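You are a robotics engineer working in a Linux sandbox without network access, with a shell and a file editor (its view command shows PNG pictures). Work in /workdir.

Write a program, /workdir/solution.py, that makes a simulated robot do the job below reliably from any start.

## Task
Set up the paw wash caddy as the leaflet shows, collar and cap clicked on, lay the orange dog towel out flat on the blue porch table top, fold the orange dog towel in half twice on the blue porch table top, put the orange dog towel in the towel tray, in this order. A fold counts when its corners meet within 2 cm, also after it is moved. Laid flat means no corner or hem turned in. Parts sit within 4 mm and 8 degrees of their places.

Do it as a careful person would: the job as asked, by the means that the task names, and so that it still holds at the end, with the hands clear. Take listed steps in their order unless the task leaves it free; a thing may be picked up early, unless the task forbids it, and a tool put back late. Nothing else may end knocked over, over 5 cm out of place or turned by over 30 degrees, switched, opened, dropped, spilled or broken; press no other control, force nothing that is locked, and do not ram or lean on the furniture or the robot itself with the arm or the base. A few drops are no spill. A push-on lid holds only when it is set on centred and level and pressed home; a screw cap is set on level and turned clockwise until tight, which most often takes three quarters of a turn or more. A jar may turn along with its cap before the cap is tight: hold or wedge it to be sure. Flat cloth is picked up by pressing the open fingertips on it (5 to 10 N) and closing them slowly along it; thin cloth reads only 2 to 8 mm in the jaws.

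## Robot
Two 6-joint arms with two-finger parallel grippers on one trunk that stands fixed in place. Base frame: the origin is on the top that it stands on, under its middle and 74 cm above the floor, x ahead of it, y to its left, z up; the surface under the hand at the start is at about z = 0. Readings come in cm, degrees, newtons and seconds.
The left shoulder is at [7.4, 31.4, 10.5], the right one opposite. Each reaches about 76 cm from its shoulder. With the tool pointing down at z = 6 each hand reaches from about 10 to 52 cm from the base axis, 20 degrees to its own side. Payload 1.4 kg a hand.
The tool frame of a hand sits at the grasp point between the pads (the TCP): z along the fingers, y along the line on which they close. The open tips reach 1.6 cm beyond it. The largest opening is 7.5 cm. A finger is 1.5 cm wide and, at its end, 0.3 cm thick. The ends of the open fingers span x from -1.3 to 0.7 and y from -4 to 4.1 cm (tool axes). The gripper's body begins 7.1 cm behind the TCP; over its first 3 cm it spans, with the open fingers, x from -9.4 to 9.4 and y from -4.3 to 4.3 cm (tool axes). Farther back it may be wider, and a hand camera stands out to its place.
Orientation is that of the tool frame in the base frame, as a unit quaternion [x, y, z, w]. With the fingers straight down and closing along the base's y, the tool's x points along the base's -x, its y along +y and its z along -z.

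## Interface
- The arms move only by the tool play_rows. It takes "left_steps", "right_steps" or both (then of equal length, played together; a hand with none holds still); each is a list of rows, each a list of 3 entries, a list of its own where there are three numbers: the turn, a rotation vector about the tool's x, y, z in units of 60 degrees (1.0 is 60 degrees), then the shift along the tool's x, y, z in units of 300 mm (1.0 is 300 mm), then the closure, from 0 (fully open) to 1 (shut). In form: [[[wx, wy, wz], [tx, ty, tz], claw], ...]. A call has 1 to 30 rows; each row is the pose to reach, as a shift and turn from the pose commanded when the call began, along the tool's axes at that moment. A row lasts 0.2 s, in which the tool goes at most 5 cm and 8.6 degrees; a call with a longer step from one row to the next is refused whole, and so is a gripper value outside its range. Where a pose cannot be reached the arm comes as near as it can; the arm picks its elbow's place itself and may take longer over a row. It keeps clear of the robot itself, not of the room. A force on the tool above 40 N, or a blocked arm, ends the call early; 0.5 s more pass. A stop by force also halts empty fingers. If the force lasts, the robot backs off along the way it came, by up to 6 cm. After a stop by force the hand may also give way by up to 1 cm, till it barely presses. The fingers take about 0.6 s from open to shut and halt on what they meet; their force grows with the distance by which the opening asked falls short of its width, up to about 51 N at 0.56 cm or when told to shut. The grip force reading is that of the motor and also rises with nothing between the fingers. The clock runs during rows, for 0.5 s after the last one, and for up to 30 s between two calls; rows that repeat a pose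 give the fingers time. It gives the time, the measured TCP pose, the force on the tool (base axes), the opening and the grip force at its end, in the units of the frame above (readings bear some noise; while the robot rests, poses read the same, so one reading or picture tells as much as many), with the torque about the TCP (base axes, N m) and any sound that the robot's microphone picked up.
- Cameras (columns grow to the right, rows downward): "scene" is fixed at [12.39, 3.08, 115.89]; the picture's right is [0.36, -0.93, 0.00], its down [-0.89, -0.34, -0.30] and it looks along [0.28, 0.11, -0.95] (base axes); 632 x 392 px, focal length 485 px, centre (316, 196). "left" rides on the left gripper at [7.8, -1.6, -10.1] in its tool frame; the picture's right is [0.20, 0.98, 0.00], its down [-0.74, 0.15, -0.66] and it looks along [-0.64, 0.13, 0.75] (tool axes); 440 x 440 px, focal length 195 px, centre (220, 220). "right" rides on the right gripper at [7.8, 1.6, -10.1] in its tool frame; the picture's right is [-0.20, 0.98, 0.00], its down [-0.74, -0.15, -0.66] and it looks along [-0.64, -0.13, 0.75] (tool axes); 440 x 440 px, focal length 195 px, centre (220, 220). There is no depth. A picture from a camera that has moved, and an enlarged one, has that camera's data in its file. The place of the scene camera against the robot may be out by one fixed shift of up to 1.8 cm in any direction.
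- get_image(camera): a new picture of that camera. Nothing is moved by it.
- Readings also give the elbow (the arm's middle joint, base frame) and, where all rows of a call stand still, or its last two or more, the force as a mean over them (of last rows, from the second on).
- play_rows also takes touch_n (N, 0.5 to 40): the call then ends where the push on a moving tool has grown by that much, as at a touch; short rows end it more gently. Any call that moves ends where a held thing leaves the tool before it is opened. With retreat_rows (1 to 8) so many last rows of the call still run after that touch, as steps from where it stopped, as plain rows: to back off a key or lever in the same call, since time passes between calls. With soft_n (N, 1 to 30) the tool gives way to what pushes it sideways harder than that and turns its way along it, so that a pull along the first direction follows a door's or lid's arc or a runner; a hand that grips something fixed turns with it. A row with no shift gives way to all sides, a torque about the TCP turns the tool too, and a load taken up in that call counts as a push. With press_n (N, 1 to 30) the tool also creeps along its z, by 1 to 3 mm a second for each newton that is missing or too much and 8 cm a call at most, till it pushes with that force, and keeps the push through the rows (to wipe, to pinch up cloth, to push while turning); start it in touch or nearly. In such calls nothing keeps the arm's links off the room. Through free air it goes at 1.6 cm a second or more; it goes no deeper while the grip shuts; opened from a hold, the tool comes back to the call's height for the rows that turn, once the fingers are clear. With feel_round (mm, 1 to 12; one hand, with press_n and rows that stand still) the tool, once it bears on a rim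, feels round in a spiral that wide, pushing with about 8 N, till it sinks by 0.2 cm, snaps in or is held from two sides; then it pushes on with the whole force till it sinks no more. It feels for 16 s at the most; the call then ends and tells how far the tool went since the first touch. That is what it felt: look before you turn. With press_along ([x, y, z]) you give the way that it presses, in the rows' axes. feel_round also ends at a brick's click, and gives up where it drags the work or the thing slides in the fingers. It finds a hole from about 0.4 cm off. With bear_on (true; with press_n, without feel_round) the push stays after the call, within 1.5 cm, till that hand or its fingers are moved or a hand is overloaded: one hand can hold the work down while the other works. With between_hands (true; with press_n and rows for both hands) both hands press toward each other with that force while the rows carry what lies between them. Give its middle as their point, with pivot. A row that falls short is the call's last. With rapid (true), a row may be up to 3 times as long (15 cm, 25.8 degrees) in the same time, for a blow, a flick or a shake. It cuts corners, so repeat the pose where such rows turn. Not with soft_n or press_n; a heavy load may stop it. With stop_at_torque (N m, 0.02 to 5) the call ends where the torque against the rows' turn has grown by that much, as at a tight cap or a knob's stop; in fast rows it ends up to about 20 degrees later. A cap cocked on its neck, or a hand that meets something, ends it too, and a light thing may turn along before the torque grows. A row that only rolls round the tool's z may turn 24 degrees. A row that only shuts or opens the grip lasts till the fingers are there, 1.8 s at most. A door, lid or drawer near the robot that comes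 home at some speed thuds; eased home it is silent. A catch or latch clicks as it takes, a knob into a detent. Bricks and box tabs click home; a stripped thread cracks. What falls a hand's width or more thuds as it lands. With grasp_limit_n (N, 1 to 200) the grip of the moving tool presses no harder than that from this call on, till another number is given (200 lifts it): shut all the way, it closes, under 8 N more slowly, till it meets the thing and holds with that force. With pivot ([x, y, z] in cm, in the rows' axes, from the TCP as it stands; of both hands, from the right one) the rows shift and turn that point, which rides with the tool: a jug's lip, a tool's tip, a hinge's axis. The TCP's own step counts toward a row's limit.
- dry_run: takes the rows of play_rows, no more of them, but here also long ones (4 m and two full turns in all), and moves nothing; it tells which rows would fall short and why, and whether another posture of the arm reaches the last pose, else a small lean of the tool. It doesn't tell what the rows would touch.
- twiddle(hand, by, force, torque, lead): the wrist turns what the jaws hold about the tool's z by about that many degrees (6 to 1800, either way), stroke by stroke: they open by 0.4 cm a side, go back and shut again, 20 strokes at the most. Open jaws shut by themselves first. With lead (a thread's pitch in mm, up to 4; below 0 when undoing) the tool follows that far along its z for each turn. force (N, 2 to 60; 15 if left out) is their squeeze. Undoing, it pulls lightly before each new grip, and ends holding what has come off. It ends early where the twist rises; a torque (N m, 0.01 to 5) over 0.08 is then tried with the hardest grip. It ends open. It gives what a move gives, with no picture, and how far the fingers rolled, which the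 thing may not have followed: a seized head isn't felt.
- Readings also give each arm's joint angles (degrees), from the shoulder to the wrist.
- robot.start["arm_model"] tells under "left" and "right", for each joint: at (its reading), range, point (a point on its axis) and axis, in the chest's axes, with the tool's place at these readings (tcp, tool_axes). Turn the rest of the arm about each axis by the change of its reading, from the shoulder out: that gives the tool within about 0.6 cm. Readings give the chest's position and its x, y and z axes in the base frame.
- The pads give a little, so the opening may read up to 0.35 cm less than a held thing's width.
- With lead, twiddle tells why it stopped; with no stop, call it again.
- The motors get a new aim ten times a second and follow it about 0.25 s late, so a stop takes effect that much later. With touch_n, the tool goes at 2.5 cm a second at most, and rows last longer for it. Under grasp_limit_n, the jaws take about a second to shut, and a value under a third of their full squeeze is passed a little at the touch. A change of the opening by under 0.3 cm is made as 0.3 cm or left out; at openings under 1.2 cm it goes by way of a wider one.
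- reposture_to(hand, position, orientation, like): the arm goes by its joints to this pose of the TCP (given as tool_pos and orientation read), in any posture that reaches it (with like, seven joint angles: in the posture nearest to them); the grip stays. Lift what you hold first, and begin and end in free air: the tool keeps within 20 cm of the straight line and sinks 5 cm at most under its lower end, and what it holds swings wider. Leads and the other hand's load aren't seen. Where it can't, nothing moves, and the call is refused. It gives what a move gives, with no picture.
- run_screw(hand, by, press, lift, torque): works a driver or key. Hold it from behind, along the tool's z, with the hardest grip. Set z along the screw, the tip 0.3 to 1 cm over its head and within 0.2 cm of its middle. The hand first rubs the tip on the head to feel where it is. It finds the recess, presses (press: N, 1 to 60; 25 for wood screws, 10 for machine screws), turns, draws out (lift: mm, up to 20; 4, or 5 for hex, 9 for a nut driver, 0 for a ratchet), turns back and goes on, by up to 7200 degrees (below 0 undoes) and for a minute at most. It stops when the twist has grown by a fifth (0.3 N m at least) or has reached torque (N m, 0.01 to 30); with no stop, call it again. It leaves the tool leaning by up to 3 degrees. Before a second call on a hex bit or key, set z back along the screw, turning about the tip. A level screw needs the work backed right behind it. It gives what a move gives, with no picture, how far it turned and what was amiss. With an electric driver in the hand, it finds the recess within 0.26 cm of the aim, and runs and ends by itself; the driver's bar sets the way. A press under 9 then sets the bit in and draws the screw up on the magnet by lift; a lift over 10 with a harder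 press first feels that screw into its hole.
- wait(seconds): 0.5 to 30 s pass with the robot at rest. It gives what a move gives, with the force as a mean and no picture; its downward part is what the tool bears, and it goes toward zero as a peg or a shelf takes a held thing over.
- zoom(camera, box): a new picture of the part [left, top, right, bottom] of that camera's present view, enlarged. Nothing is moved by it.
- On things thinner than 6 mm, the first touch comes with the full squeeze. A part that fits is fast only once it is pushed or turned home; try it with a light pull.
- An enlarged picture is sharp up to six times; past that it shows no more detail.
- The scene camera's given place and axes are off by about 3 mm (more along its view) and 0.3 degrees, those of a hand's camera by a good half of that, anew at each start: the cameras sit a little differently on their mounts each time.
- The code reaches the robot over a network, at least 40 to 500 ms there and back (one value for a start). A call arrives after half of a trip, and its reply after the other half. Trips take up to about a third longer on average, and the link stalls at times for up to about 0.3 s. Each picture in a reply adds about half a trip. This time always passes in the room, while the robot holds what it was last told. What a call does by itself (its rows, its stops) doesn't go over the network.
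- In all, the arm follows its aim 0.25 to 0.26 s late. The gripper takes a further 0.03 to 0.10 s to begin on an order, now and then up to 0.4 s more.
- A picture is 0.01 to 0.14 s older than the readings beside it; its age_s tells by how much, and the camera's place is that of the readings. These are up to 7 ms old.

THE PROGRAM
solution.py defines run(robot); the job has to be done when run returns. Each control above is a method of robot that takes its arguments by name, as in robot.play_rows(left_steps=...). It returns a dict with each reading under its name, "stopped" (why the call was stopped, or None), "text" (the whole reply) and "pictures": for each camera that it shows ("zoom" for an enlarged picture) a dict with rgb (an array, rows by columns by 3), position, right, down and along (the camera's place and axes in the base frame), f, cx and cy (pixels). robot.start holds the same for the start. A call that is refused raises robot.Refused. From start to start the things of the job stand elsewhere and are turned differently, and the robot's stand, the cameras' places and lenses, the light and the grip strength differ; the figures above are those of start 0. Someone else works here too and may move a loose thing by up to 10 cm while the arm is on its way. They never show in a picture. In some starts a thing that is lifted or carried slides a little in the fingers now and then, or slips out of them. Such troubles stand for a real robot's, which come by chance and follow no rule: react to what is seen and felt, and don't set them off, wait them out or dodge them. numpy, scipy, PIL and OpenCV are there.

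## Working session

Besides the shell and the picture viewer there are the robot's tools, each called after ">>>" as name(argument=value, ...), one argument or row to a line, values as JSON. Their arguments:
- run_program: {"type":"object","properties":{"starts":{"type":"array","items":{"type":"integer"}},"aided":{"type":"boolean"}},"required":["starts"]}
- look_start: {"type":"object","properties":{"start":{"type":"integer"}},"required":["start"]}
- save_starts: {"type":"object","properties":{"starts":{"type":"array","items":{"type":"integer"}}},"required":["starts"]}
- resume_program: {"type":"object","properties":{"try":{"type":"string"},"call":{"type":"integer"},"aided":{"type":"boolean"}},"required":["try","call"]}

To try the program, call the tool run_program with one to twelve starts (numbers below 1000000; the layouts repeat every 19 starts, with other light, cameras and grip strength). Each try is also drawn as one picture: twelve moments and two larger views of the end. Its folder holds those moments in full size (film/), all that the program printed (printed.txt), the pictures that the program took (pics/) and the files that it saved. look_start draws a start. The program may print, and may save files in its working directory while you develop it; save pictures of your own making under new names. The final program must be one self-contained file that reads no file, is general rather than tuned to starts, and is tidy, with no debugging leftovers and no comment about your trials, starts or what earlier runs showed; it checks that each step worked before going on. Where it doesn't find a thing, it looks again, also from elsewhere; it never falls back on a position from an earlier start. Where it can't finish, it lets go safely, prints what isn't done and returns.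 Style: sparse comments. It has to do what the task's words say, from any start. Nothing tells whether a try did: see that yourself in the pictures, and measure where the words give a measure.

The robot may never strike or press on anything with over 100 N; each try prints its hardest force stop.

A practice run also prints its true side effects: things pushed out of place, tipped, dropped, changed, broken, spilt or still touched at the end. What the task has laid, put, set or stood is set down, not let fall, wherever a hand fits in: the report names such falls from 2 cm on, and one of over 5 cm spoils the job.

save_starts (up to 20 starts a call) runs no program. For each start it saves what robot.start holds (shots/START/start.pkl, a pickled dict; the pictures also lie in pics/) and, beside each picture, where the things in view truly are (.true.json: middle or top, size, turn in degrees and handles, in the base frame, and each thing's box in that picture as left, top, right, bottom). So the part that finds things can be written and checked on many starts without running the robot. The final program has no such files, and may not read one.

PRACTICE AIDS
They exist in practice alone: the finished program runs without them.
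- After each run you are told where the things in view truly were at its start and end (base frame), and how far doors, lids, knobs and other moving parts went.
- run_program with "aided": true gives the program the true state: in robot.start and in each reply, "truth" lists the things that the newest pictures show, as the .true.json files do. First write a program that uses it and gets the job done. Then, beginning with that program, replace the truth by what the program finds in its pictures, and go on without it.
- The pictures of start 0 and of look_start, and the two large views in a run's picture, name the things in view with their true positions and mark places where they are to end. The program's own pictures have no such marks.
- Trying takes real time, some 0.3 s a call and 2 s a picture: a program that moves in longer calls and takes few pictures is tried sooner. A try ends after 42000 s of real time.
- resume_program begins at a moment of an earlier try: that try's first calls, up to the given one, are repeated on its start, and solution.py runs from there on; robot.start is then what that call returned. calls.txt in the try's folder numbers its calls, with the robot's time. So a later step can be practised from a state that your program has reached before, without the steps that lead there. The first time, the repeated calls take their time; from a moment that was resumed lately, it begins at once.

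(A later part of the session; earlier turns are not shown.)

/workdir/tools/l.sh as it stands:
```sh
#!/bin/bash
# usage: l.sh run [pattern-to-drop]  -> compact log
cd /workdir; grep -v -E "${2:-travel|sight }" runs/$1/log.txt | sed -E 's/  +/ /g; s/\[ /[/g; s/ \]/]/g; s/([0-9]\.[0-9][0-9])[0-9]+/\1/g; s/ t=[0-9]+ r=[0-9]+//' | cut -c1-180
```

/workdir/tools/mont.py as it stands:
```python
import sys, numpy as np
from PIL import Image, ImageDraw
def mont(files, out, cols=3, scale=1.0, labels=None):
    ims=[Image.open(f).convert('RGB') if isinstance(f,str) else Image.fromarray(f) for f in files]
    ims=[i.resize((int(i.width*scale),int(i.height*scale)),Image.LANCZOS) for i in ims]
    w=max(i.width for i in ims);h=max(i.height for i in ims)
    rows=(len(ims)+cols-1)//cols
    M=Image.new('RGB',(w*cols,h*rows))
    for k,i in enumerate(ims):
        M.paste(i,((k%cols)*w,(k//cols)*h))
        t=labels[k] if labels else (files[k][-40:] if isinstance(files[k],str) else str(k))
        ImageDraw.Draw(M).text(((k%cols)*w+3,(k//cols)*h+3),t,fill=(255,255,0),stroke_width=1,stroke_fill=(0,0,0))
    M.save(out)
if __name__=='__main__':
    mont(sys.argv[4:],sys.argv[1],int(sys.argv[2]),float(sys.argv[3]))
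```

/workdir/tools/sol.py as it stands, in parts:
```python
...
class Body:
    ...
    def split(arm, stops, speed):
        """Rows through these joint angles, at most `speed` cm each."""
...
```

```bash
cd /workdir && cat > tools/folds.py <<'EOF'
import sys,re,glob,ast,numpy as np
np.set_printoptions(suppress=True,precision=1,floatmode='fixed',linewidth=200,sign=' ')
pat=sys.argv[1]; verbose=len(sys.argv)>2
for R in sorted(glob.glob(f'/workdir/runs/{pat}*')):
    order=None; print('==',R.split('/')[-1])
    for l in open(R+'/log.txt'):
        n=l[1:].split()[0]
        m=re.search(r'TOWEL (\w+) (\[\[.*\]\])',l)
        if m:
            c=np.array(ast.literal_eval(m.group(2))); st=m.group(1)
            if st=='flat':
                mid=c.mean(0); order=[int(np.argmax((c-mid)[:,:2]@d)) for d in ([-1,1],[1,1],[1,-1],[-1,-1])]; stage=0
                continue
            if order is None: continue
            A,B,C,D=c[order][:,:2]
            if st=='half': stage=1
            if stage==0 and not verbose: continue
            if st in('shut','drag','down','again') and not verbose: continue
            P=np.array([A,B,C,D]); mx=np.linalg.norm(P[:,None]-P,axis=2).max()
            print(f'{n:>5} {st:8}','A-B',A-B,'D-C',D-C,*(('A-C',A-C,'B-C',B-C,'max %.2f'%mx) if mx<12 else ()))
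        elif order is not None and re.search(r'true\?|FAILED the (corner|towel slip)' if not verbose else r'true\?|FAILED|\] grip|a_eff',l):
            print('        ',re.sub(r'(\d\.\d\d)\d+',r'\1',l.split('] ',1)[1].strip())[:120])
        if 'flat?' in l: order=None
EOF
python3 tools/folds.py 062_start10[01239] v | grep -v "^ .*shut.*\[-2[67]" | cut -c1-130
```

```text
== 062_start100
         grip 0.23 0.61
  416 down     A-B [-2.0 -1.1] D-C [-1.0 -0.4]
  423 half     A-B [-0.1 -0.3] D-C [ 0.0 -0.3]
         true? 2 [0.45 0.01] [-0.74  0.38] beyond 0.83 ledge 0.45
         grip 0.46
  432 shut     A-B [-0.4  0.2] D-C [ 0.0 -0.3]
  434 drag     A-B [ 0.2 -1.2] D-C [ 0.1 -0.4]
         a 2.76 a_eff 4.11 b 4.88 0.44
  441 down     A-B [ 0.8 -1.3] D-C [ 0.1 -0.3] A-C [-1.2  1.1] B-C [-2.0  2.4] max 3.42
  448 quarter  A-B [-0.6 -2.3] D-C [ 0.1 -0.3] A-C [-0.7 -1.2] B-C [-0.1  1.1] max 2.38
         true? 4 [-0.23 -0.64] beyond 0.68 ledge 1.8
         grip 0.97
  458 shut     A-B [-0.9 -0.2] D-C [ 0.5  0.9] A-C [ 0.3  1.5] B-C [ 1.2  1.7] max 2.08
  459 hang     A-B [-0.5  0.0] D-C [ 1.4  1.7] A-C [ 0.8  2.1] B-C [ 1.3  2.1] max 2.47
  463 down     A-B [-0.2  1.2] D-C [ 0.9 -1.0] A-C [ 1.9 -0.8] B-C [ 2.1 -2.0] max 2.90
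  474 tray     A-B [-1.8  1.3] D-C [-1.3  0.7] A-C [-1.7  1.6] B-C [ 0.1  0.3] max 2.33
== 062_start101
         grip 0.25 0.23
  451 shut     A-B [-25.0  -1.0] D-C [-24.8   0.1]
  464 down     A-B [-2.5 -1.0] D-C [-1.6 -1.8]
  471 half     A-B [ 1.6 -0.2] D-C [ 1.8 -0.5]
         true? 2 [ 1.52 -0.93] [2.24 1.1 ] beyond 2.5 ledge 0.6
         FAILED the corners of the first fold do not meet
         grip 0.41 0.23
  517 shut     A-B [-25.1  -0.5] D-C [-25.0  -0.3]
  529 down     A-B [-1.7 -1.2] D-C [-2.6 -0.2]
  536 half     A-B [ 0.4 -0.7] D-C [-1.3 -0.5]
         true? 2 [ 0.13 -0.42] [-0.67  0.52] beyond 0.85 ledge 0.45
         grip 0.51
  545 shut     A-B [ 0.9 -0.6] D-C [-1.0 -0.5]
  547 drag     A-B [ 0.8 -1.4] D-C [-0.9 -0.4]
         a 2.90 a_eff 3.16 b 4.71 0.46
  554 down     A-B [ 1.6 -1.7] D-C [-0.7 -0.4] A-C [-0.9  1.2] B-C [-2.5  2.9] max 3.83
  561 quarter  A-B [-0.6 -2.3] D-C [-0.7 -0.5] A-C [-1.1 -1.5] B-C [-0.5  0.8] max 2.38
         true? 4 [ 0.26 -1.52] beyond 1.54 ledge 2.46
         FAILED the corners of the second fold do not meet
         grip 0.32 0.25
  639 shut     A-B [-25.8   0.2] D-C [-25.2  -1.5]
  651 down     A-B [-2.0 -0.3] D-C [-1.3 -1.0]
  658 half     A-B [-0.4 -0.8] D-C [-0.1 -0.9]
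         true? 2 [-0.08 -0.34] [-0.05 -0.43] beyond 0.43 ledge 0.99
         grip 0.53
  667 shut     A-B [ 1.4 -0.3] D-C [-0.1 -0.9]
  669 drag     A-B [ 1.2 -0.7] D-C [-0.1 -0.9]
         a 2.88 a_eff 2.75 b 4.70 0.48
  676 down     A-B [ 1.3 -0.7] D-C [ 0.1 -0.8] A-C [-0.2  1.0] B-C [-1.5  1.7] max 2.97
  683 quarter  A-B [-0.2 -1.9] D-C [ 0.1 -0.8] A-C [-0.4 -1.7] B-C [-0.2  0.2] max 1.91
         true? 4 [-0.68 -1.44] beyond 1.6 ledge 2.1
         grip 0.99
  693 shut     A-B [ 0.0  0.0] D-C [ 1.1  0.9] A-C [ 0.8  1.3] B-C [ 0.8  1.3] max 1.53
  694 hang     A-B [ 0.5  0.2] D-C [ 1.0  0.6] A-C [ 0.4  1.0] B-C [-0.1  0.8] max 1.17
  698 down     A-B [-0.3  0.6] D-C [-0.3 -0.5] A-C [ 1.4 -0.6] B-C [ 1.7 -1.2] max 2.12
  709 tray     A-B [-1.9  1.6] D-C [-1.2 -1.0] A-C [-1.5  0.1] B-C [ 0.4 -1.5] max 2.48
== 062_start102
         grip 0.4 0.29
  405 shut     A-B [-25.2  -0.3] D-C [-25.3   0.4]
  417 down     A-B [-1.4 -1.5] D-C [-1.4 -0.8]
  424 half     A-B [ 0.3 -1.1] D-C [ 0.1 -0.5]
         true? 2 [-0.11  0.1 ] [1.1  0.89] beyond 1.42 ledge 1.05
         FAILED the corners of the first fold do not meet
         grip 0.42 0.17
         FAILED the fingers missed the towel
         grip 0.29 0.27
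  471 shut     A-B [-24.6  -0.4] D-C [-25.6   0.5]
  484 down     A-B [-1.4 -1.3] D-C [-1.4 -0.3]
  491 half     A-B [-0.5 -0.2] D-C [-0.2 -0.1]
         true? 2 [-0.56  0.39] [-0.25  0.9 ] beyond 0.93 ledge 1.05
         grip 0.48
  500 shut     A-B [-0.7 -0.2] D-C [-0.1  0.1]
  502 drag     A-B [ 0.3 -2.2] D-C [-0.1  0.1]
         a 2.79 a_eff 3.37 b 4.75 0.45
  509 down     A-B [-0.2  0.2] D-C [-0.1  0.1] A-C [-1.1  1.6] B-C [-0.9  1.4] max 1.94
  516 quarter  A-B [-0.4 -2.2] D-C [-0.1  0.1] A-C [-1.0 -0.9] B-C [-0.6  1.3] max 2.24
         true? 4 [ 0.1  -1.05] beyond 1.06 ledge 3.27
         FAILED the corners of the second fold do not meet
         grip 0.45 0.17
         FAILED the fingers missed the towel
         grip 0.42 0.18
         FAILED the fingers missed the towel
         grip 0.25 0.18
         FAILED the fingers missed the towel
         grip 0.3 0.16
         FAILED the fingers missed the towel
         grip 0.27 0.3
  671 shut     A-B [-24.3  -1.6] D-C [-25.2   0.0]
  683 down     A-B [-2.6 -1.2] D-C [-0.9  0.0]
  690 half     A-B [-0.1 -0.7] D-C [-0.1  0.1]
         true? 2 [ 1.64 -0.18] [0.23 0.53] beyond 1.65 ledge 0.9
         grip 0.55
  699 shut     A-B [ 1.4 -1.3] D-C [-0.2  0.2]
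  701 drag     A-B [ 0.7 -0.3] D-C [-0.2  0.2]
         a 2.78 a_eff 2.42 b 4.62 0.47
  709 down     A-B [ 0.7 -0.7] D-C [-0.1  0.1] A-C [-0.4  1.6] B-C [-1.1  2.3] max 2.55
  716 quarter  A-B [ 0.5 -1.5] D-C [-0.1  0.1] A-C [-0.4 -0.2] B-C [-0.9  1.3] max 1.58
         true? 4 [-0.71  0.36] beyond 0.8 ledge 2.07
         grip 1.2
  726 shut     A-B [ 0.4 -0.6] D-C [ 1.0 -0.3] A-C [ 0.9  0.3] B-C [ 0.5  0.9] max 1.30
  727 hang     A-B [ 1.0 -0.3] D-C [ 0.8  0.2] A-C [ 0.4  0.6] B-C [-0.6  0.9] max 1.57
  731 down     A-B [-0.9  0.0] D-C [ 1.7 -3.1] A-C [ 2.4 -2.6] B-C [ 3.3 -2.6] max 4.20
  742 tray     A-B [-1.5  0.9] D-C [ 1.4 -4.1] A-C [ 1.0 -3.5] B-C [ 2.5 -4.4] max 5.06
== 062_start103
         grip 0.4 0.23
  406 shut     A-B [-24.7  -0.3] D-C [-25.0   1.5]
         FAILED the towel slipped out of the fingers
         grip 0.49 0.46
         grip 0.4 0.49
         grip 0.26 0.26
  467 shut     A-B [-25.2   1.0] D-C [-24.9   0.3]
  480 down     A-B [-3.0  0.1] D-C [-1.0 -0.5]
  487 half     A-B [-0.4 -0.7] D-C [ 0.0 -0.2]
         true? 2 [-1.03 -0.62] [-0.91  0.52] beyond 1.2 ledge 1.2
         grip 0.43
  496 shut     A-B [ 1.5 -0.5] D-C [ 0.0 -0.2]
  498 drag     A-B [ 1.5 -0.2] D-C [ 0.0 -0.2]
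         a 2.82 a_eff 2.33 b 4.85 0.43
  506 down     A-B [ 1.9 -1.2] D-C [-0.1 -0.3] A-C [ 0.4  0.8] B-C [-1.5  2.0] max 2.69
  513 quarter  A-B [ 0.9 -1.5] D-C [ 0.0 -0.3] A-C [ 0.7 -0.6] B-C [-0.2  0.9] max 1.75
         true? 4 [ 0.65 -0.63] beyond 0.9 ledge 2.85
         FAILED the corners of the second fold do not meet
         grip 0.36 0.4
  647 shut     A-B [-24.8  -1.7] D-C [-25.5  -1.2]
  659 down     A-B [-3.3 -0.3] D-C [-0.8 -1.0]
  666 half     A-B [ 0.6 -0.6] D-C [ 0.2 -0.6]
         true? 2 [ 2.79 -0.68] [0.4  1.52] beyond 2.87 ledge 0.45
         FAILED the corners of the first fold do not meet
         grip 0.26 0.3
  709 shut     A-B [-24.7   0.5] D-C [-25.7  -0.1]
  722 down     A-B [-1.2  0.7] D-C [-1.2 -0.8]
  729 half     A-B [ 0.5  0.2] D-C [-0.1 -0.8]
         true? 2 [ 0.18 -0.75] [-0.94 -0.22] beyond 0.96 ledge 0.48
         grip 0.49
  738 shut     A-B [ 0.4  0.4] D-C [-0.1 -0.7]
  740 drag     A-B [ 0.8 -0.8] D-C [ 0.0 -0.8]
         a 2.84 a_eff 3.11 b 4.74 0.49
  748 down     A-B [ 1.1 -1.3] D-C [ 0.0 -0.8] A-C [-0.7  0.4] B-C [-1.8  1.7] max 3.08
  755 quarter  A-B [ 0.3 -2.1] D-C [ 0.0 -0.7] A-C [-0.3 -2.0] B-C [-0.6  0.1] max 2.12
         true? 4 [-0.2  -1.29] beyond 1.31 ledge 3.72
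         FAILED the corners of the second fold do not meet
         grip 0.3 0.26
  858 shut     A-B [-25.7  -1.8] D-C [-25.3  -1.5]
  870 down     A-B [-2.3 -0.6] D-C [-1.0 -0.5]
  877 half     A-B [ 0.8 -0.9] D-C [ 0.3 -0.6]
         true? 2 [ 1.94 -0.79] [-0.36  0.28] beyond 2.1 ledge 0.75
         FAILED the corners of the first fold do not meet
         grip 0.3 0.2
  953 shut     A-B [-24.4   0.3] D-C [-25.6  -0.4]
  965 down     A-B [-1.8  0.2] D-C [-0.4 -0.2]
  972 half     A-B [-1.1 -0.6] D-C [-0.4 -0.8]
         true? 2 [-0.93 -0.4 ] [-0.18 -0.27] beyond 1.01 ledge 1.05
         grip 0.56
  981 shut     A-B [ 0.4 -0.3] D-C [-0.4 -0.7]
  983 drag     A-B [ 0.1 -0.1] D-C [-0.4 -0.6]
         a 2.79 a_eff 2.61 b 4.78 0.49
  990 down     A-B [ 0.2 -0.5] D-C [-0.2 -0.8] A-C [-1.1  0.8] B-C [-1.3  1.3] max 2.37
  997 quarter  A-B [-1.1 -3.7] D-C [-0.1 -0.8] A-C [-1.1 -3.8] B-C [ 0.0 -0.1] max 3.96
         FAILED the corners of the second fold do not meet
         grip 0.43 0.26
 1314 shut     A-B [-25.3  -0.2] D-C [-25.0  -1.3]
 1326 down     A-B [-2.3 -0.2] D-C [-1.4 -0.8]
 1333 half     A-B [-0.2 -0.5] D-C [-0.6 -0.7]
         true? 2 [ 0.13 -0.52] [0.03 0.21] beyond 0.53 ledge 0.9
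         grip 0.53
 1342 shut     A-B [ 1.1 -0.5] D-C [-0.6 -0.6]
 1344 drag     A-B [ 0.7 -1.2] D-C [-0.6 -0.6]
         a 2.76 a_eff 3.36 b 4.79 0.49
 1351 down     A-B [ 1.0 -1.3] D-C [-0.5 -0.6] A-C [-0.8  0.8] B-C [-1.8  2.1] max 3.00
 1358 quarter  A-B [-0.8 -2.3] D-C [-0.4 -0.5] A-C [-1.2 -1.5] B-C [-0.4  0.8] max 2.44
         true? 4 [ 0.28 -1.34] beyond 1.37 ledge 2.7
         grip 1.35
 1368 shut     A-B [-0.4 -0.4] D-C [-0.4 -0.3] A-C [-1.0 -0.3] B-C [-0.6  0.1] max 1.04
 1369 hang     A-B [ 0.2 -0.1] D-C [-0.5 -0.3] A-C [-1.3 -0.3] B-C [-1.5 -0.2] max 1.51
 1373 down     A-B [-0.6  1.0] D-C [ 0.7 -0.2] A-C [ 1.3  0.5] B-C [ 1.9 -0.5] max 1.96
 1384 tray     A-B [-2.4  2.0] D-C [-0.6  0.8] A-C [-1.1  1.8] B-C [ 1.3 -0.2] max 3.12
== 062_start109
         grip 0.28 0.28
  444 shut     A-B [-24.1   1.4] D-C [-25.5   0.8]
  457 down     A-B [-2.1 -0.8] D-C [-1.3 -0.3]
  464 half     A-B [ 0.3 -1.1] D-C [-0.3 -0.6]
         true? 2 [-0.26  0.01] [-0.94 -0.15] beyond 0.96 ledge 1.2
         grip 0.47
  473 shut     A-B [ 1.5 -0.4] D-C [-0.2 -0.6]
  475 drag     A-B [ 1.4  0.1] D-C [-0.2 -0.6]
         a 2.88 a_eff 2.49 b 4.80 0.45
  483 down     A-B [ 2.4 -1.2] D-C [-0.2 -0.6] A-C [ 0.4  0.6] B-C [-2.0  1.8] max 3.00
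  490 quarter  A-B [ 1.1 -1.0] D-C [-0.3 -0.7] A-C [ 0.7 -0.7] B-C [-0.4  0.3] max 1.49
         true? 4 [1.01 0.08] beyond 1.01 ledge 1.5
         grip 0.9
  500 shut     A-B [ 1.3 -0.5] D-C [ 0.7  0.7] A-C [ 1.7  0.1] B-C [ 0.4  0.6] max 1.70
  501 hang     A-B [ 1.9 -0.1] D-C [ 0.7  0.7] A-C [ 1.4  0.0] B-C [-0.5  0.1] max 1.90
  505 down     A-B [-0.6 -0.5] D-C [ 0.8 -0.6] A-C [ 0.4 -1.5] B-C [ 1.0 -1.0] max 1.55
  516 tray     A-B [-0.2 -0.4] D-C [-1.7  0.8] A-C [-1.1 -0.8] B-C [-0.9 -0.4] max 1.88
```

```bash
cd /workdir && F=""; for x in "100 44[0-9]|45[0-9]|46[0-9]|47[0-9]" "101 67[6-9]|68[0-9]|69[0-9]|70[0-9]" "102 709|71[0-9]|72[0-9]|73[0-9]|74[0-9]" "103 135[1-9]|136[0-9]|137[0-9]|138[0-9]"; do set -- $x; F="$F $(ls runs/062_start$1/d*.jpg | grep -E "d0?($2)_(down|towel_quarter|shut|side|towel_tray)")"; done; echo $F | tr ' ' '\n' | sed 's/.*start//' | tr '\n' ' '; python3 tools/mont.py v/a.png 6 0.62 $F
```

```text
100/d0441_down_left.jpg 100/d0448_towel_quarter.jpg 100/d0458_shut_right.jpg 100/d0460_side.jpg 100/d0463_down_right.jpg 100/d0474_towel_tray.jpg 101/d0676_down_left.jpg 101/d0683_towel_quarter.jpg 101/d0693_shut_right.jpg 101/d0695_side.jpg 101/d0698_down_right.jpg 101/d0709_towel_tray.jpg 102/d0709_down_left.jpg 102/d0716_towel_quarter.jpg 102/d0726_shut_right.jpg 102/d0728_side.jpg 102/d0731_down_right.jpg 102/d0742_towel_tray.jpg 103/d1351_down_left.jpg 103/d1358_towel_quarter.jpg 103/d1368_shut_right.jpg 103/d1370_side.jpg 103/d1373_down_right.jpg 103/d1384_towel_tray.jpg 
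```

View /workdir/v/a.png

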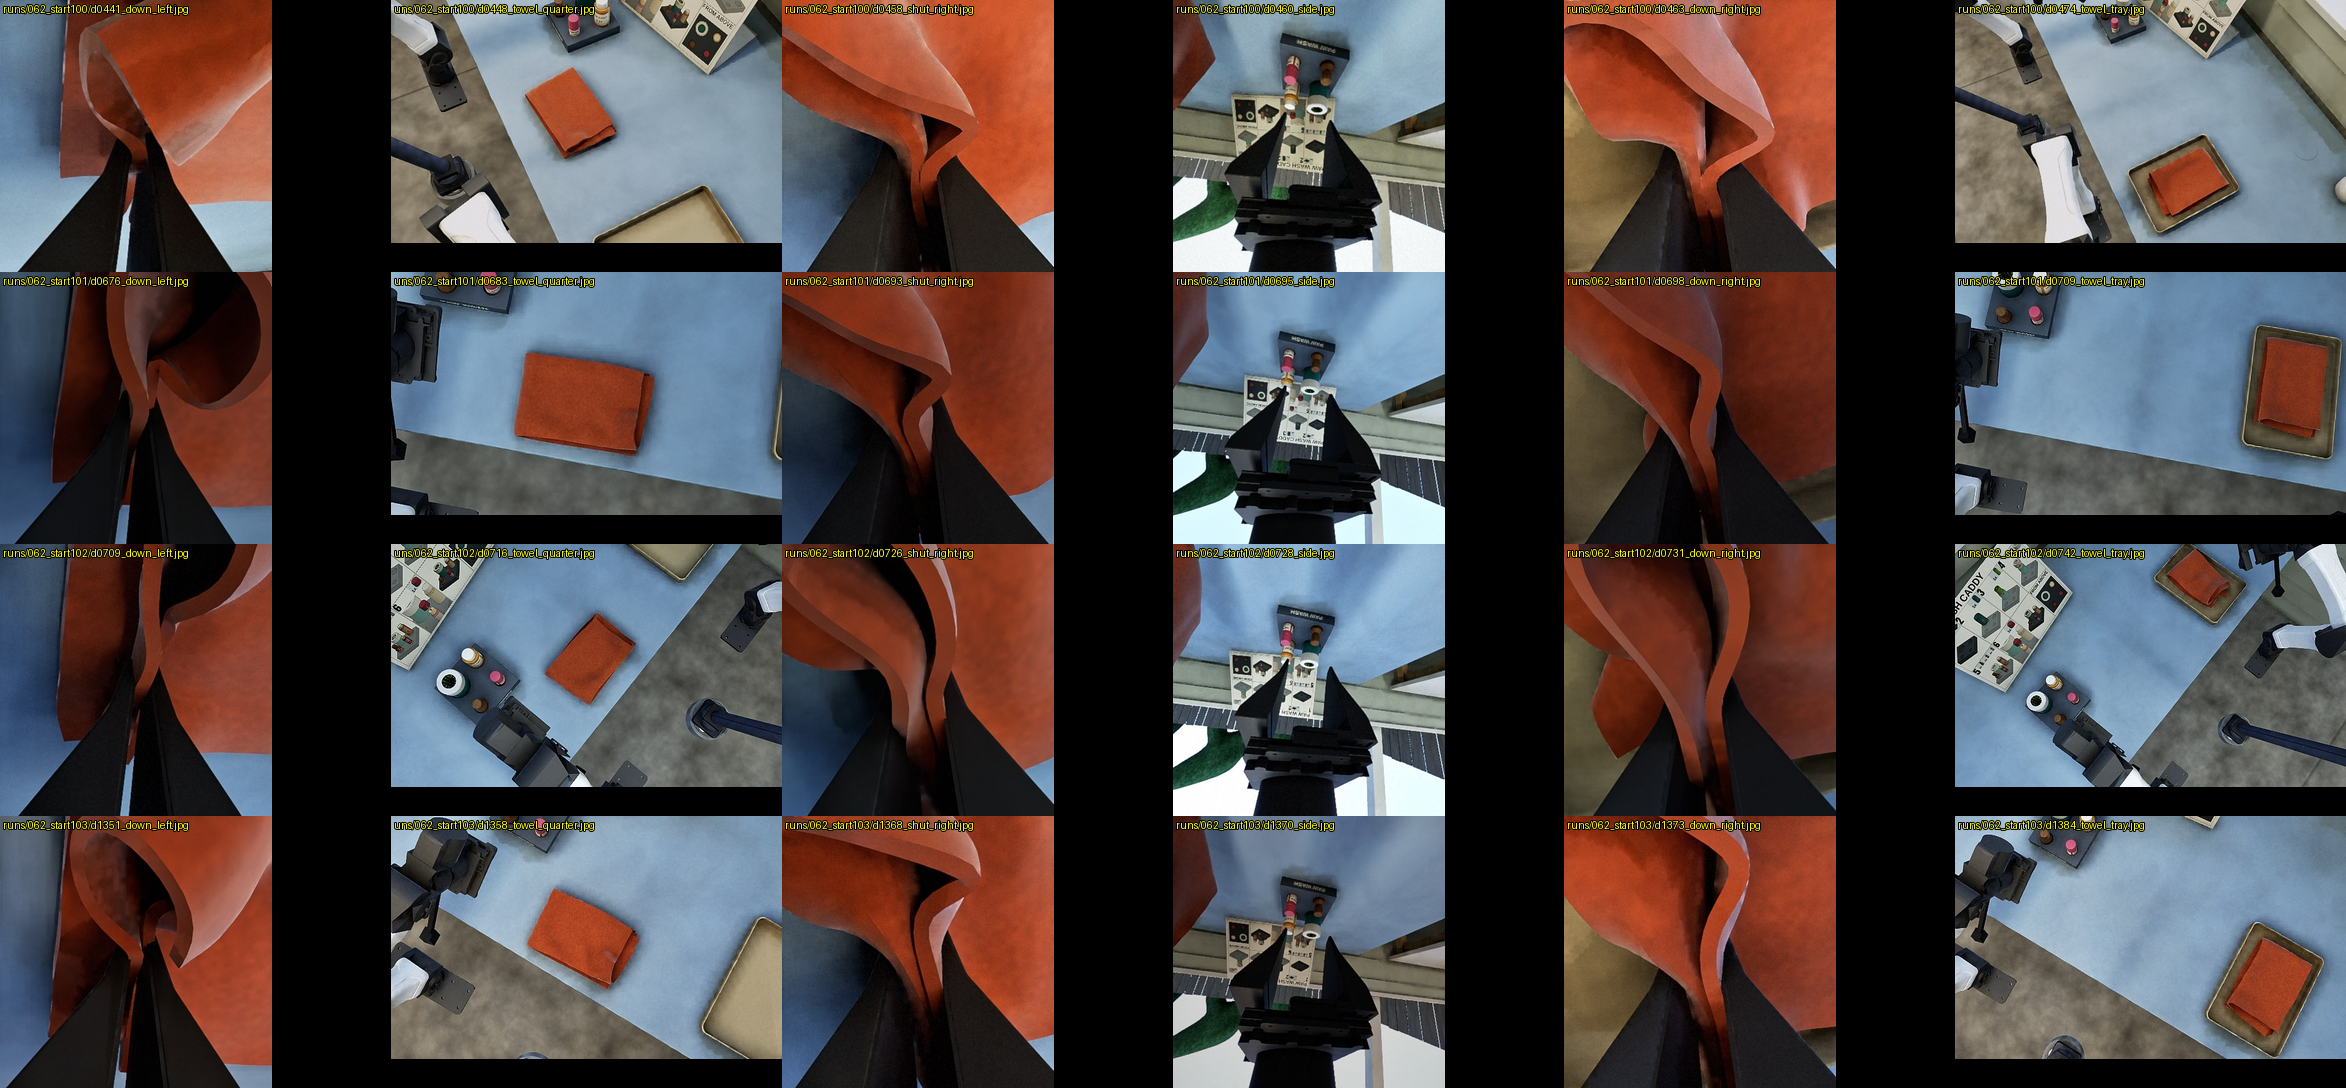

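```bash
cd /workdir && for s in 100 101 102 103 105 107 108 109 110; do echo "$s $(grep -E 'SEATED cap' runs/062_start$s/log.txt | cut -d']' -f1) $(grep -E '\] edge' runs/062_start$s/log.txt | cut -d']' -f1) $(grep -E 'TOWEL flat' runs/062_start$s/log.txt | cut -d']' -f1 | tr '\n' ' ')"; done | cut -c1-260; bash tools/l.sh 062_start111 | awk '/SEATED balm/{f=1} f' | head -90
```

```text
100 [300 t=479 r=728 [327 t=538 r=777 [391 t=734 r=1258 
101 [322 t=397 r=669 [351 t=441 r=710 [438 t=642 r=1325 [505 t=766 r=1656 [627 t=1034 r=2388 
102 [287 t=440 r=699 [316 t=490 r=742 [392 t=698 r=1338 [443 t=800 r=1586 [459 t=834 r=1634 [595 t=1149 r=2485 [611 t=1182 r=2544 [627 t=1215 r=2592 [643 t=1248 r=2646 [659 t=1283 r=2700 
103 [311 t=376 r=664 [340 t=419 r=709 [393 t=547 r=1102 [455 t=665 r=1440 [635 t=1069 r=2440 [697 t=1179 r=2763 [846 t=1472 r=3605 [941 t=1669 r=4084 [1302 t=2476 r=5838 
105 [305 t=399 r=686 [334 t=438 r=726 [638 t=1107 r=2306 [661 t=1153 r=2375 [686 t=1196 r=2431 [929 t=1709 r=3643 [1153 t=2188 r=4636 [1176 t=2228 r=4678 [1311 t=2530 r=5205 [1432 t=2777 r=5678 [1474 t=2854 r=5770 [1497 t=2895 r=5813 
107 [409 t=523 r=877 [438 t=568 r=921 [527 t=787 r=1474 [605 t=932 r=1855 [621 t=962 r=1897 [637 t=992 r=1937 [702 t=1119 r=2259 [791 t=1303 r=2749 [870 t=1447 r=3169 [944 t=1609 r=3500 [1032 t=1799 r=3888 [1048 t=1829 r=3930 
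108 [382 t=560 r=827 [411 t=608 r=872 [554 t=980 r=1863 [632 t=1159 r=2325 [792 t=1525 r=3350 [851 t=1659 r=3644 [1018 t=2064 r=4618 [1034 t=2102 r=4668 [1050 t=2141 r=4719 [1066 t=2175 r=4755 [1486 t=3203 r=6930 [1502 t=3241 r=6984 
109 [333 t=461 r=749 [362 t=510 r=795 [431 t=685 r=1354 
110 [378 t=459 r=786 [407 t=501 r=827 
[240] SEATED balm [-0.11 -0.12 0.16] [0.79 0.15] 0.59 [-0.1 0.12 -0.05]
[240] plan cap [2.6 20. 30.88]
[242] see cap [-0.48 -0.46 -0.02] 1.0 0.84
[248] see cap [0.27 0.06 0.04] 1.0 0.66
[248] at grasp [0.33 -0. -0.18] 0.35
[250] see cap [-0.07 -0.01 0.01] 1.0 0.69
[250] at grasp [-0.05 -0.12 0.11] 0.23
[251] grip 2.51 2.51 27.3
[252] gripped [0.1 -0.15 0.02] [-0.08 0.04] 0.98 -1.3 [-0.17 0.05 -0.]
[254] held cap [0.01 0.01 0.] [-0.18 -0.] [1. 1. 0.32] true [0.08 0.28 0.09]
[256] held cap [-0.02 -0. 0.01] [0.52 -0.] [1. 0.98 0.33] true [0.21 0.04 0.14]
[257] seat [0.42 0. 0.06] 0.74
[259] held cap [0.03 0.01 0.01] [-1.09 -0.01] [0.98 0.93 0.4] true [0.01 -0.09 0.13]
[260] seat [0.17 -0.06 0.06] 0.8
[260] hover [-0.15 0.37 1.12] [-6.42 0.83]
[262] held cap [-0. -0. 0.01] [-0.25 -0.01] [1. 0.93 0.37] true [0.02 -0.07 0.18]
[263] seat [0.19 -0.07 0.04] 0.76
[263] hover [-0.52 -0.03 0.9] [-5.39 0.57]
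[264] in [-0.05 -0.06 0.13] [-5.48 0.7] [0.06 1.78 -0.75 -1. -0.26 0.2]
[265] in [0.65 0.01 0.14] [-2.89 0.2] [-0.07 2.79 0.1 1. -0.3 -0.74]
[266] held cap [-0.02 -0. 0.] [0.16 -0.] [0.98 0.93 0.34] true [0.02 -0.08 0.13]
[266] entered? [0.63 0.01 0.14] [-2.73 0.18]
[269] held cap [-0. -0. 0.01] [-0.29 -0.01] [0.98 0.96 0.35] true [-0. -0.09 0.15]
[270] seat [0.05 -0.08 0.03] 0.79
[270] hover [-0.41 -0.04 0.77] [-5.19 0.65]
[272] held cap [0. -0. 0.01] [-0.37 0.] [1. 0.93 0.24] true [0.01 -0.07 0.12]
[273] seat [0.02 -0.09 0.06] 0.78
[273] hover [-0.69 0.06 0.92] [-5.27 0.8]
[274] in [0.36 0.04 0.16] [-5.89 0.52] [0.32 1.52 -0.37 -0.95 0.44 -0.06]
[275] in [0.62 -0.05 0.14] [-2.84 0.3] [0.24 3.01 -0.13 0.91 -0.61 -0.08]
[276] held cap [-0.02 0. 0.] [0.16 -0.01] [0.98 0.91 0.43] true [-0.07 -0.14 0.15]
[276] entered? [0.61 -0.05 0.14] [-2.68 0.27]
[279] held cap [-0. 0. 0.01] [-0.24 0.] [0.98 0.93 0.27] true [-0. -0.1 0.17]
[280] seat [0.03 -0.07 0.06] 0.78
[280] hover [-0.69 -0.22 0.67] [-5.25 0.74]
[282] held cap [0. -0. 0.] [-0.26 0.01] [0.98 0.91 0.36] true [0.02 -0.06 0.17]
[283] seat [0.06 -0.07 0.04] 0.77
[283] hover [-0.84 0.02 0.88] [-5.05 0.42]
[284] in [0.4 -0.12 0.2] [-5.99 0.93] [0.02 1.79 -0.87 -0.7 -0.49 -0.51]
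[285] in [0.66 0.04 0.17] [-2.28 0.21] [-0.02 2.45 0.64 0. 0.51 0.58]
[286] held cap [-0. -0. 0.] [-0.05 0.02] [0.93 0.89 0.37] true [-0.05 0.07 0.16]
[286] entered? [0.65 0.04 0.17] [-2.32 0.23]
[289] held cap [0. -0. 0.01] [-0.16 0.01] [0.93 0.89 0.29] true [-0.03 -0.05 0.19]
[290] seat [0.08 -0.09 0.05] 0.82
[290] hover [-0.8 0.29 0.8] [-5.24 0.67]
[292] held cap [-0.01 0. 0.] [0.09 0.] [1. 0.91 0.31] true [-0.03 -0.02 0.21]
[293] seat [0.01 -0.09 0.03] 0.8
[293] hover [-0.8 0.01 0.83] [-4.82 0.71]
[294] in [0.37 0.11 0.26] [-5.77 0.27] [0.25 1.83 -0.83 -0.01 0.14 0.41]
[295] in [0.57 0.07 0.23] [-2.3 -0.05] [0.15 2.81 0.16 0.11 -1.03 -0.19]
[296] held cap [-0.01 0. 0.] [0.03 -0.01] [0.89 0.87 0.3] true [-0.11 -0.14 0.12]
[296] entered? [0.57 0.07 0.24] [-2.28 -0.06]
[297] FAILED cap the cap does not go in
[301] moved? caddy 0.76
[303] held cap [0.01 -0.01 0.01] [-0.25 0.02] [0.93 0.89 0.1] true [-0.18 0.11 0.17]
[304] seat [0.2 0.1 0.13] 0.78
[306] held cap [-0.02 0. 0.] [0.26 -0.01] [0.93 0.91 0.44] true [-0.1 -0.12 0.24]
[307] seat [0. -0.09 0.04] 0.77
[307] hover [-0.41 0.25 0.86] [-4.81 0.44]
[309] held cap [-0.01 -0. 0.] [0.04 -0.] [0.93 0.91 0.77] true [-0.04 -0.02 0.21]
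[310] seat [0.03 -0.07 0.01] 0.81
[310] hover [-0.44 0.02 0.95] [-4.97 0.67]
[311] in [0.28 0.01 0.2] [-6.11 0.62] [0.31 1.49 -0.42 -0.53 0.37 -0.08]
[312] in [0.68 -0.05 0.25] [-3.11 0.29] [0.17 2.82 0.17 1.05 -0.46 -0.66]
[313] held cap [-0.01 0. 0.] [0.08 -0.01] [0.89 0.87 0.38] true [-0.11 -0.13 0.21]
[313] entered? [0.67 -0.05 0.25] [-3.03 0.28]
[316] held cap [-0. -0. 0.] [-0.04 0.] [0.89 0.89 0.2] true [-0.07 -0.09 0.21]
[317] seat [0.01 -0.06 0.01] 0.78
[317] hover [-0.73 -0.09 0.75] [-4.88 0.71]
[318] in [0.4 0.04 0.26] [-5.97 0.51] [0.1 1.6 -0.35 -0.81 0.38 0.46]
[319] in [0.73 0.04 0.24] [-3.03 0.23] [0.05 3.02 -0.04 1.01 -0.78 -0.4]
[320] held cap [-0. 0. 0.] [0.03 -0.] [0.93 0.91 0.42] true [-0.06 -0.05 0.2]
[320] entered? [0.73 0.04 0.24] [-3. 0.22]
[323] held cap [0. -0. 0.] [-0.07 0.] [0.91 0.91 0.29] true [-0.12 -0.01 0.19]
[324] seat [-0.01 -0.06 0.03] 0.8
[324] hover [-0.68 -0.12 0.82] [-5.19 0.75]
[326] held cap [-0. -0. 0.] [0.06 0.01] [0.91 0.89 0.54] true [-0.05 -0.02 0.21]
[327] seat [0.05 -0.05 0.05] 0.74
[327] hover [-0.88 -0.07 0.82] [-4.93 0.42]
[328] in [0.45 -0.05 0.26] [-5.76 0.93] [-0.16 1.91 -0.55 -0.75 -0.53 -0.31]
[329] in [0.69 0.06 0.21] [-2.53 0.2] [0.03 3.09 0.09 0.52 0.44 -0.35]
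[330] held cap [-0.01 0. 0.] [0.2 -0.] [0.89 0.87 0.27] true [-0.14 0.11 0.21]
[330] entered? [0.68 0.06 0.21] [-2.33 0.17]
[333] held cap [0. -0. 0.] [-0.09 0.] [0.93 0.93 0.54] true [-0.12 -0.04 0.22]
[334] seat [0.07 -0.02 0.03] 0.77
[334] hover [-0.87 0.12 0.84] [-4.86 0.69]
[336] held cap [-0. -0. 0.] [-0.06 0.] [0.93 0.91 0.49] true [-0.09 -0.11 0.21]
[337] seat [0.05 -0.06 0.04] 0.78
[337] hover [-0.72 0.21 0.83] [-5.21 0.46]
[339] held cap [-0.01 -0. 0.] [0.18 0.] [0.91 0.91 0.09] true [-0.15 -0.03 0.2]
```

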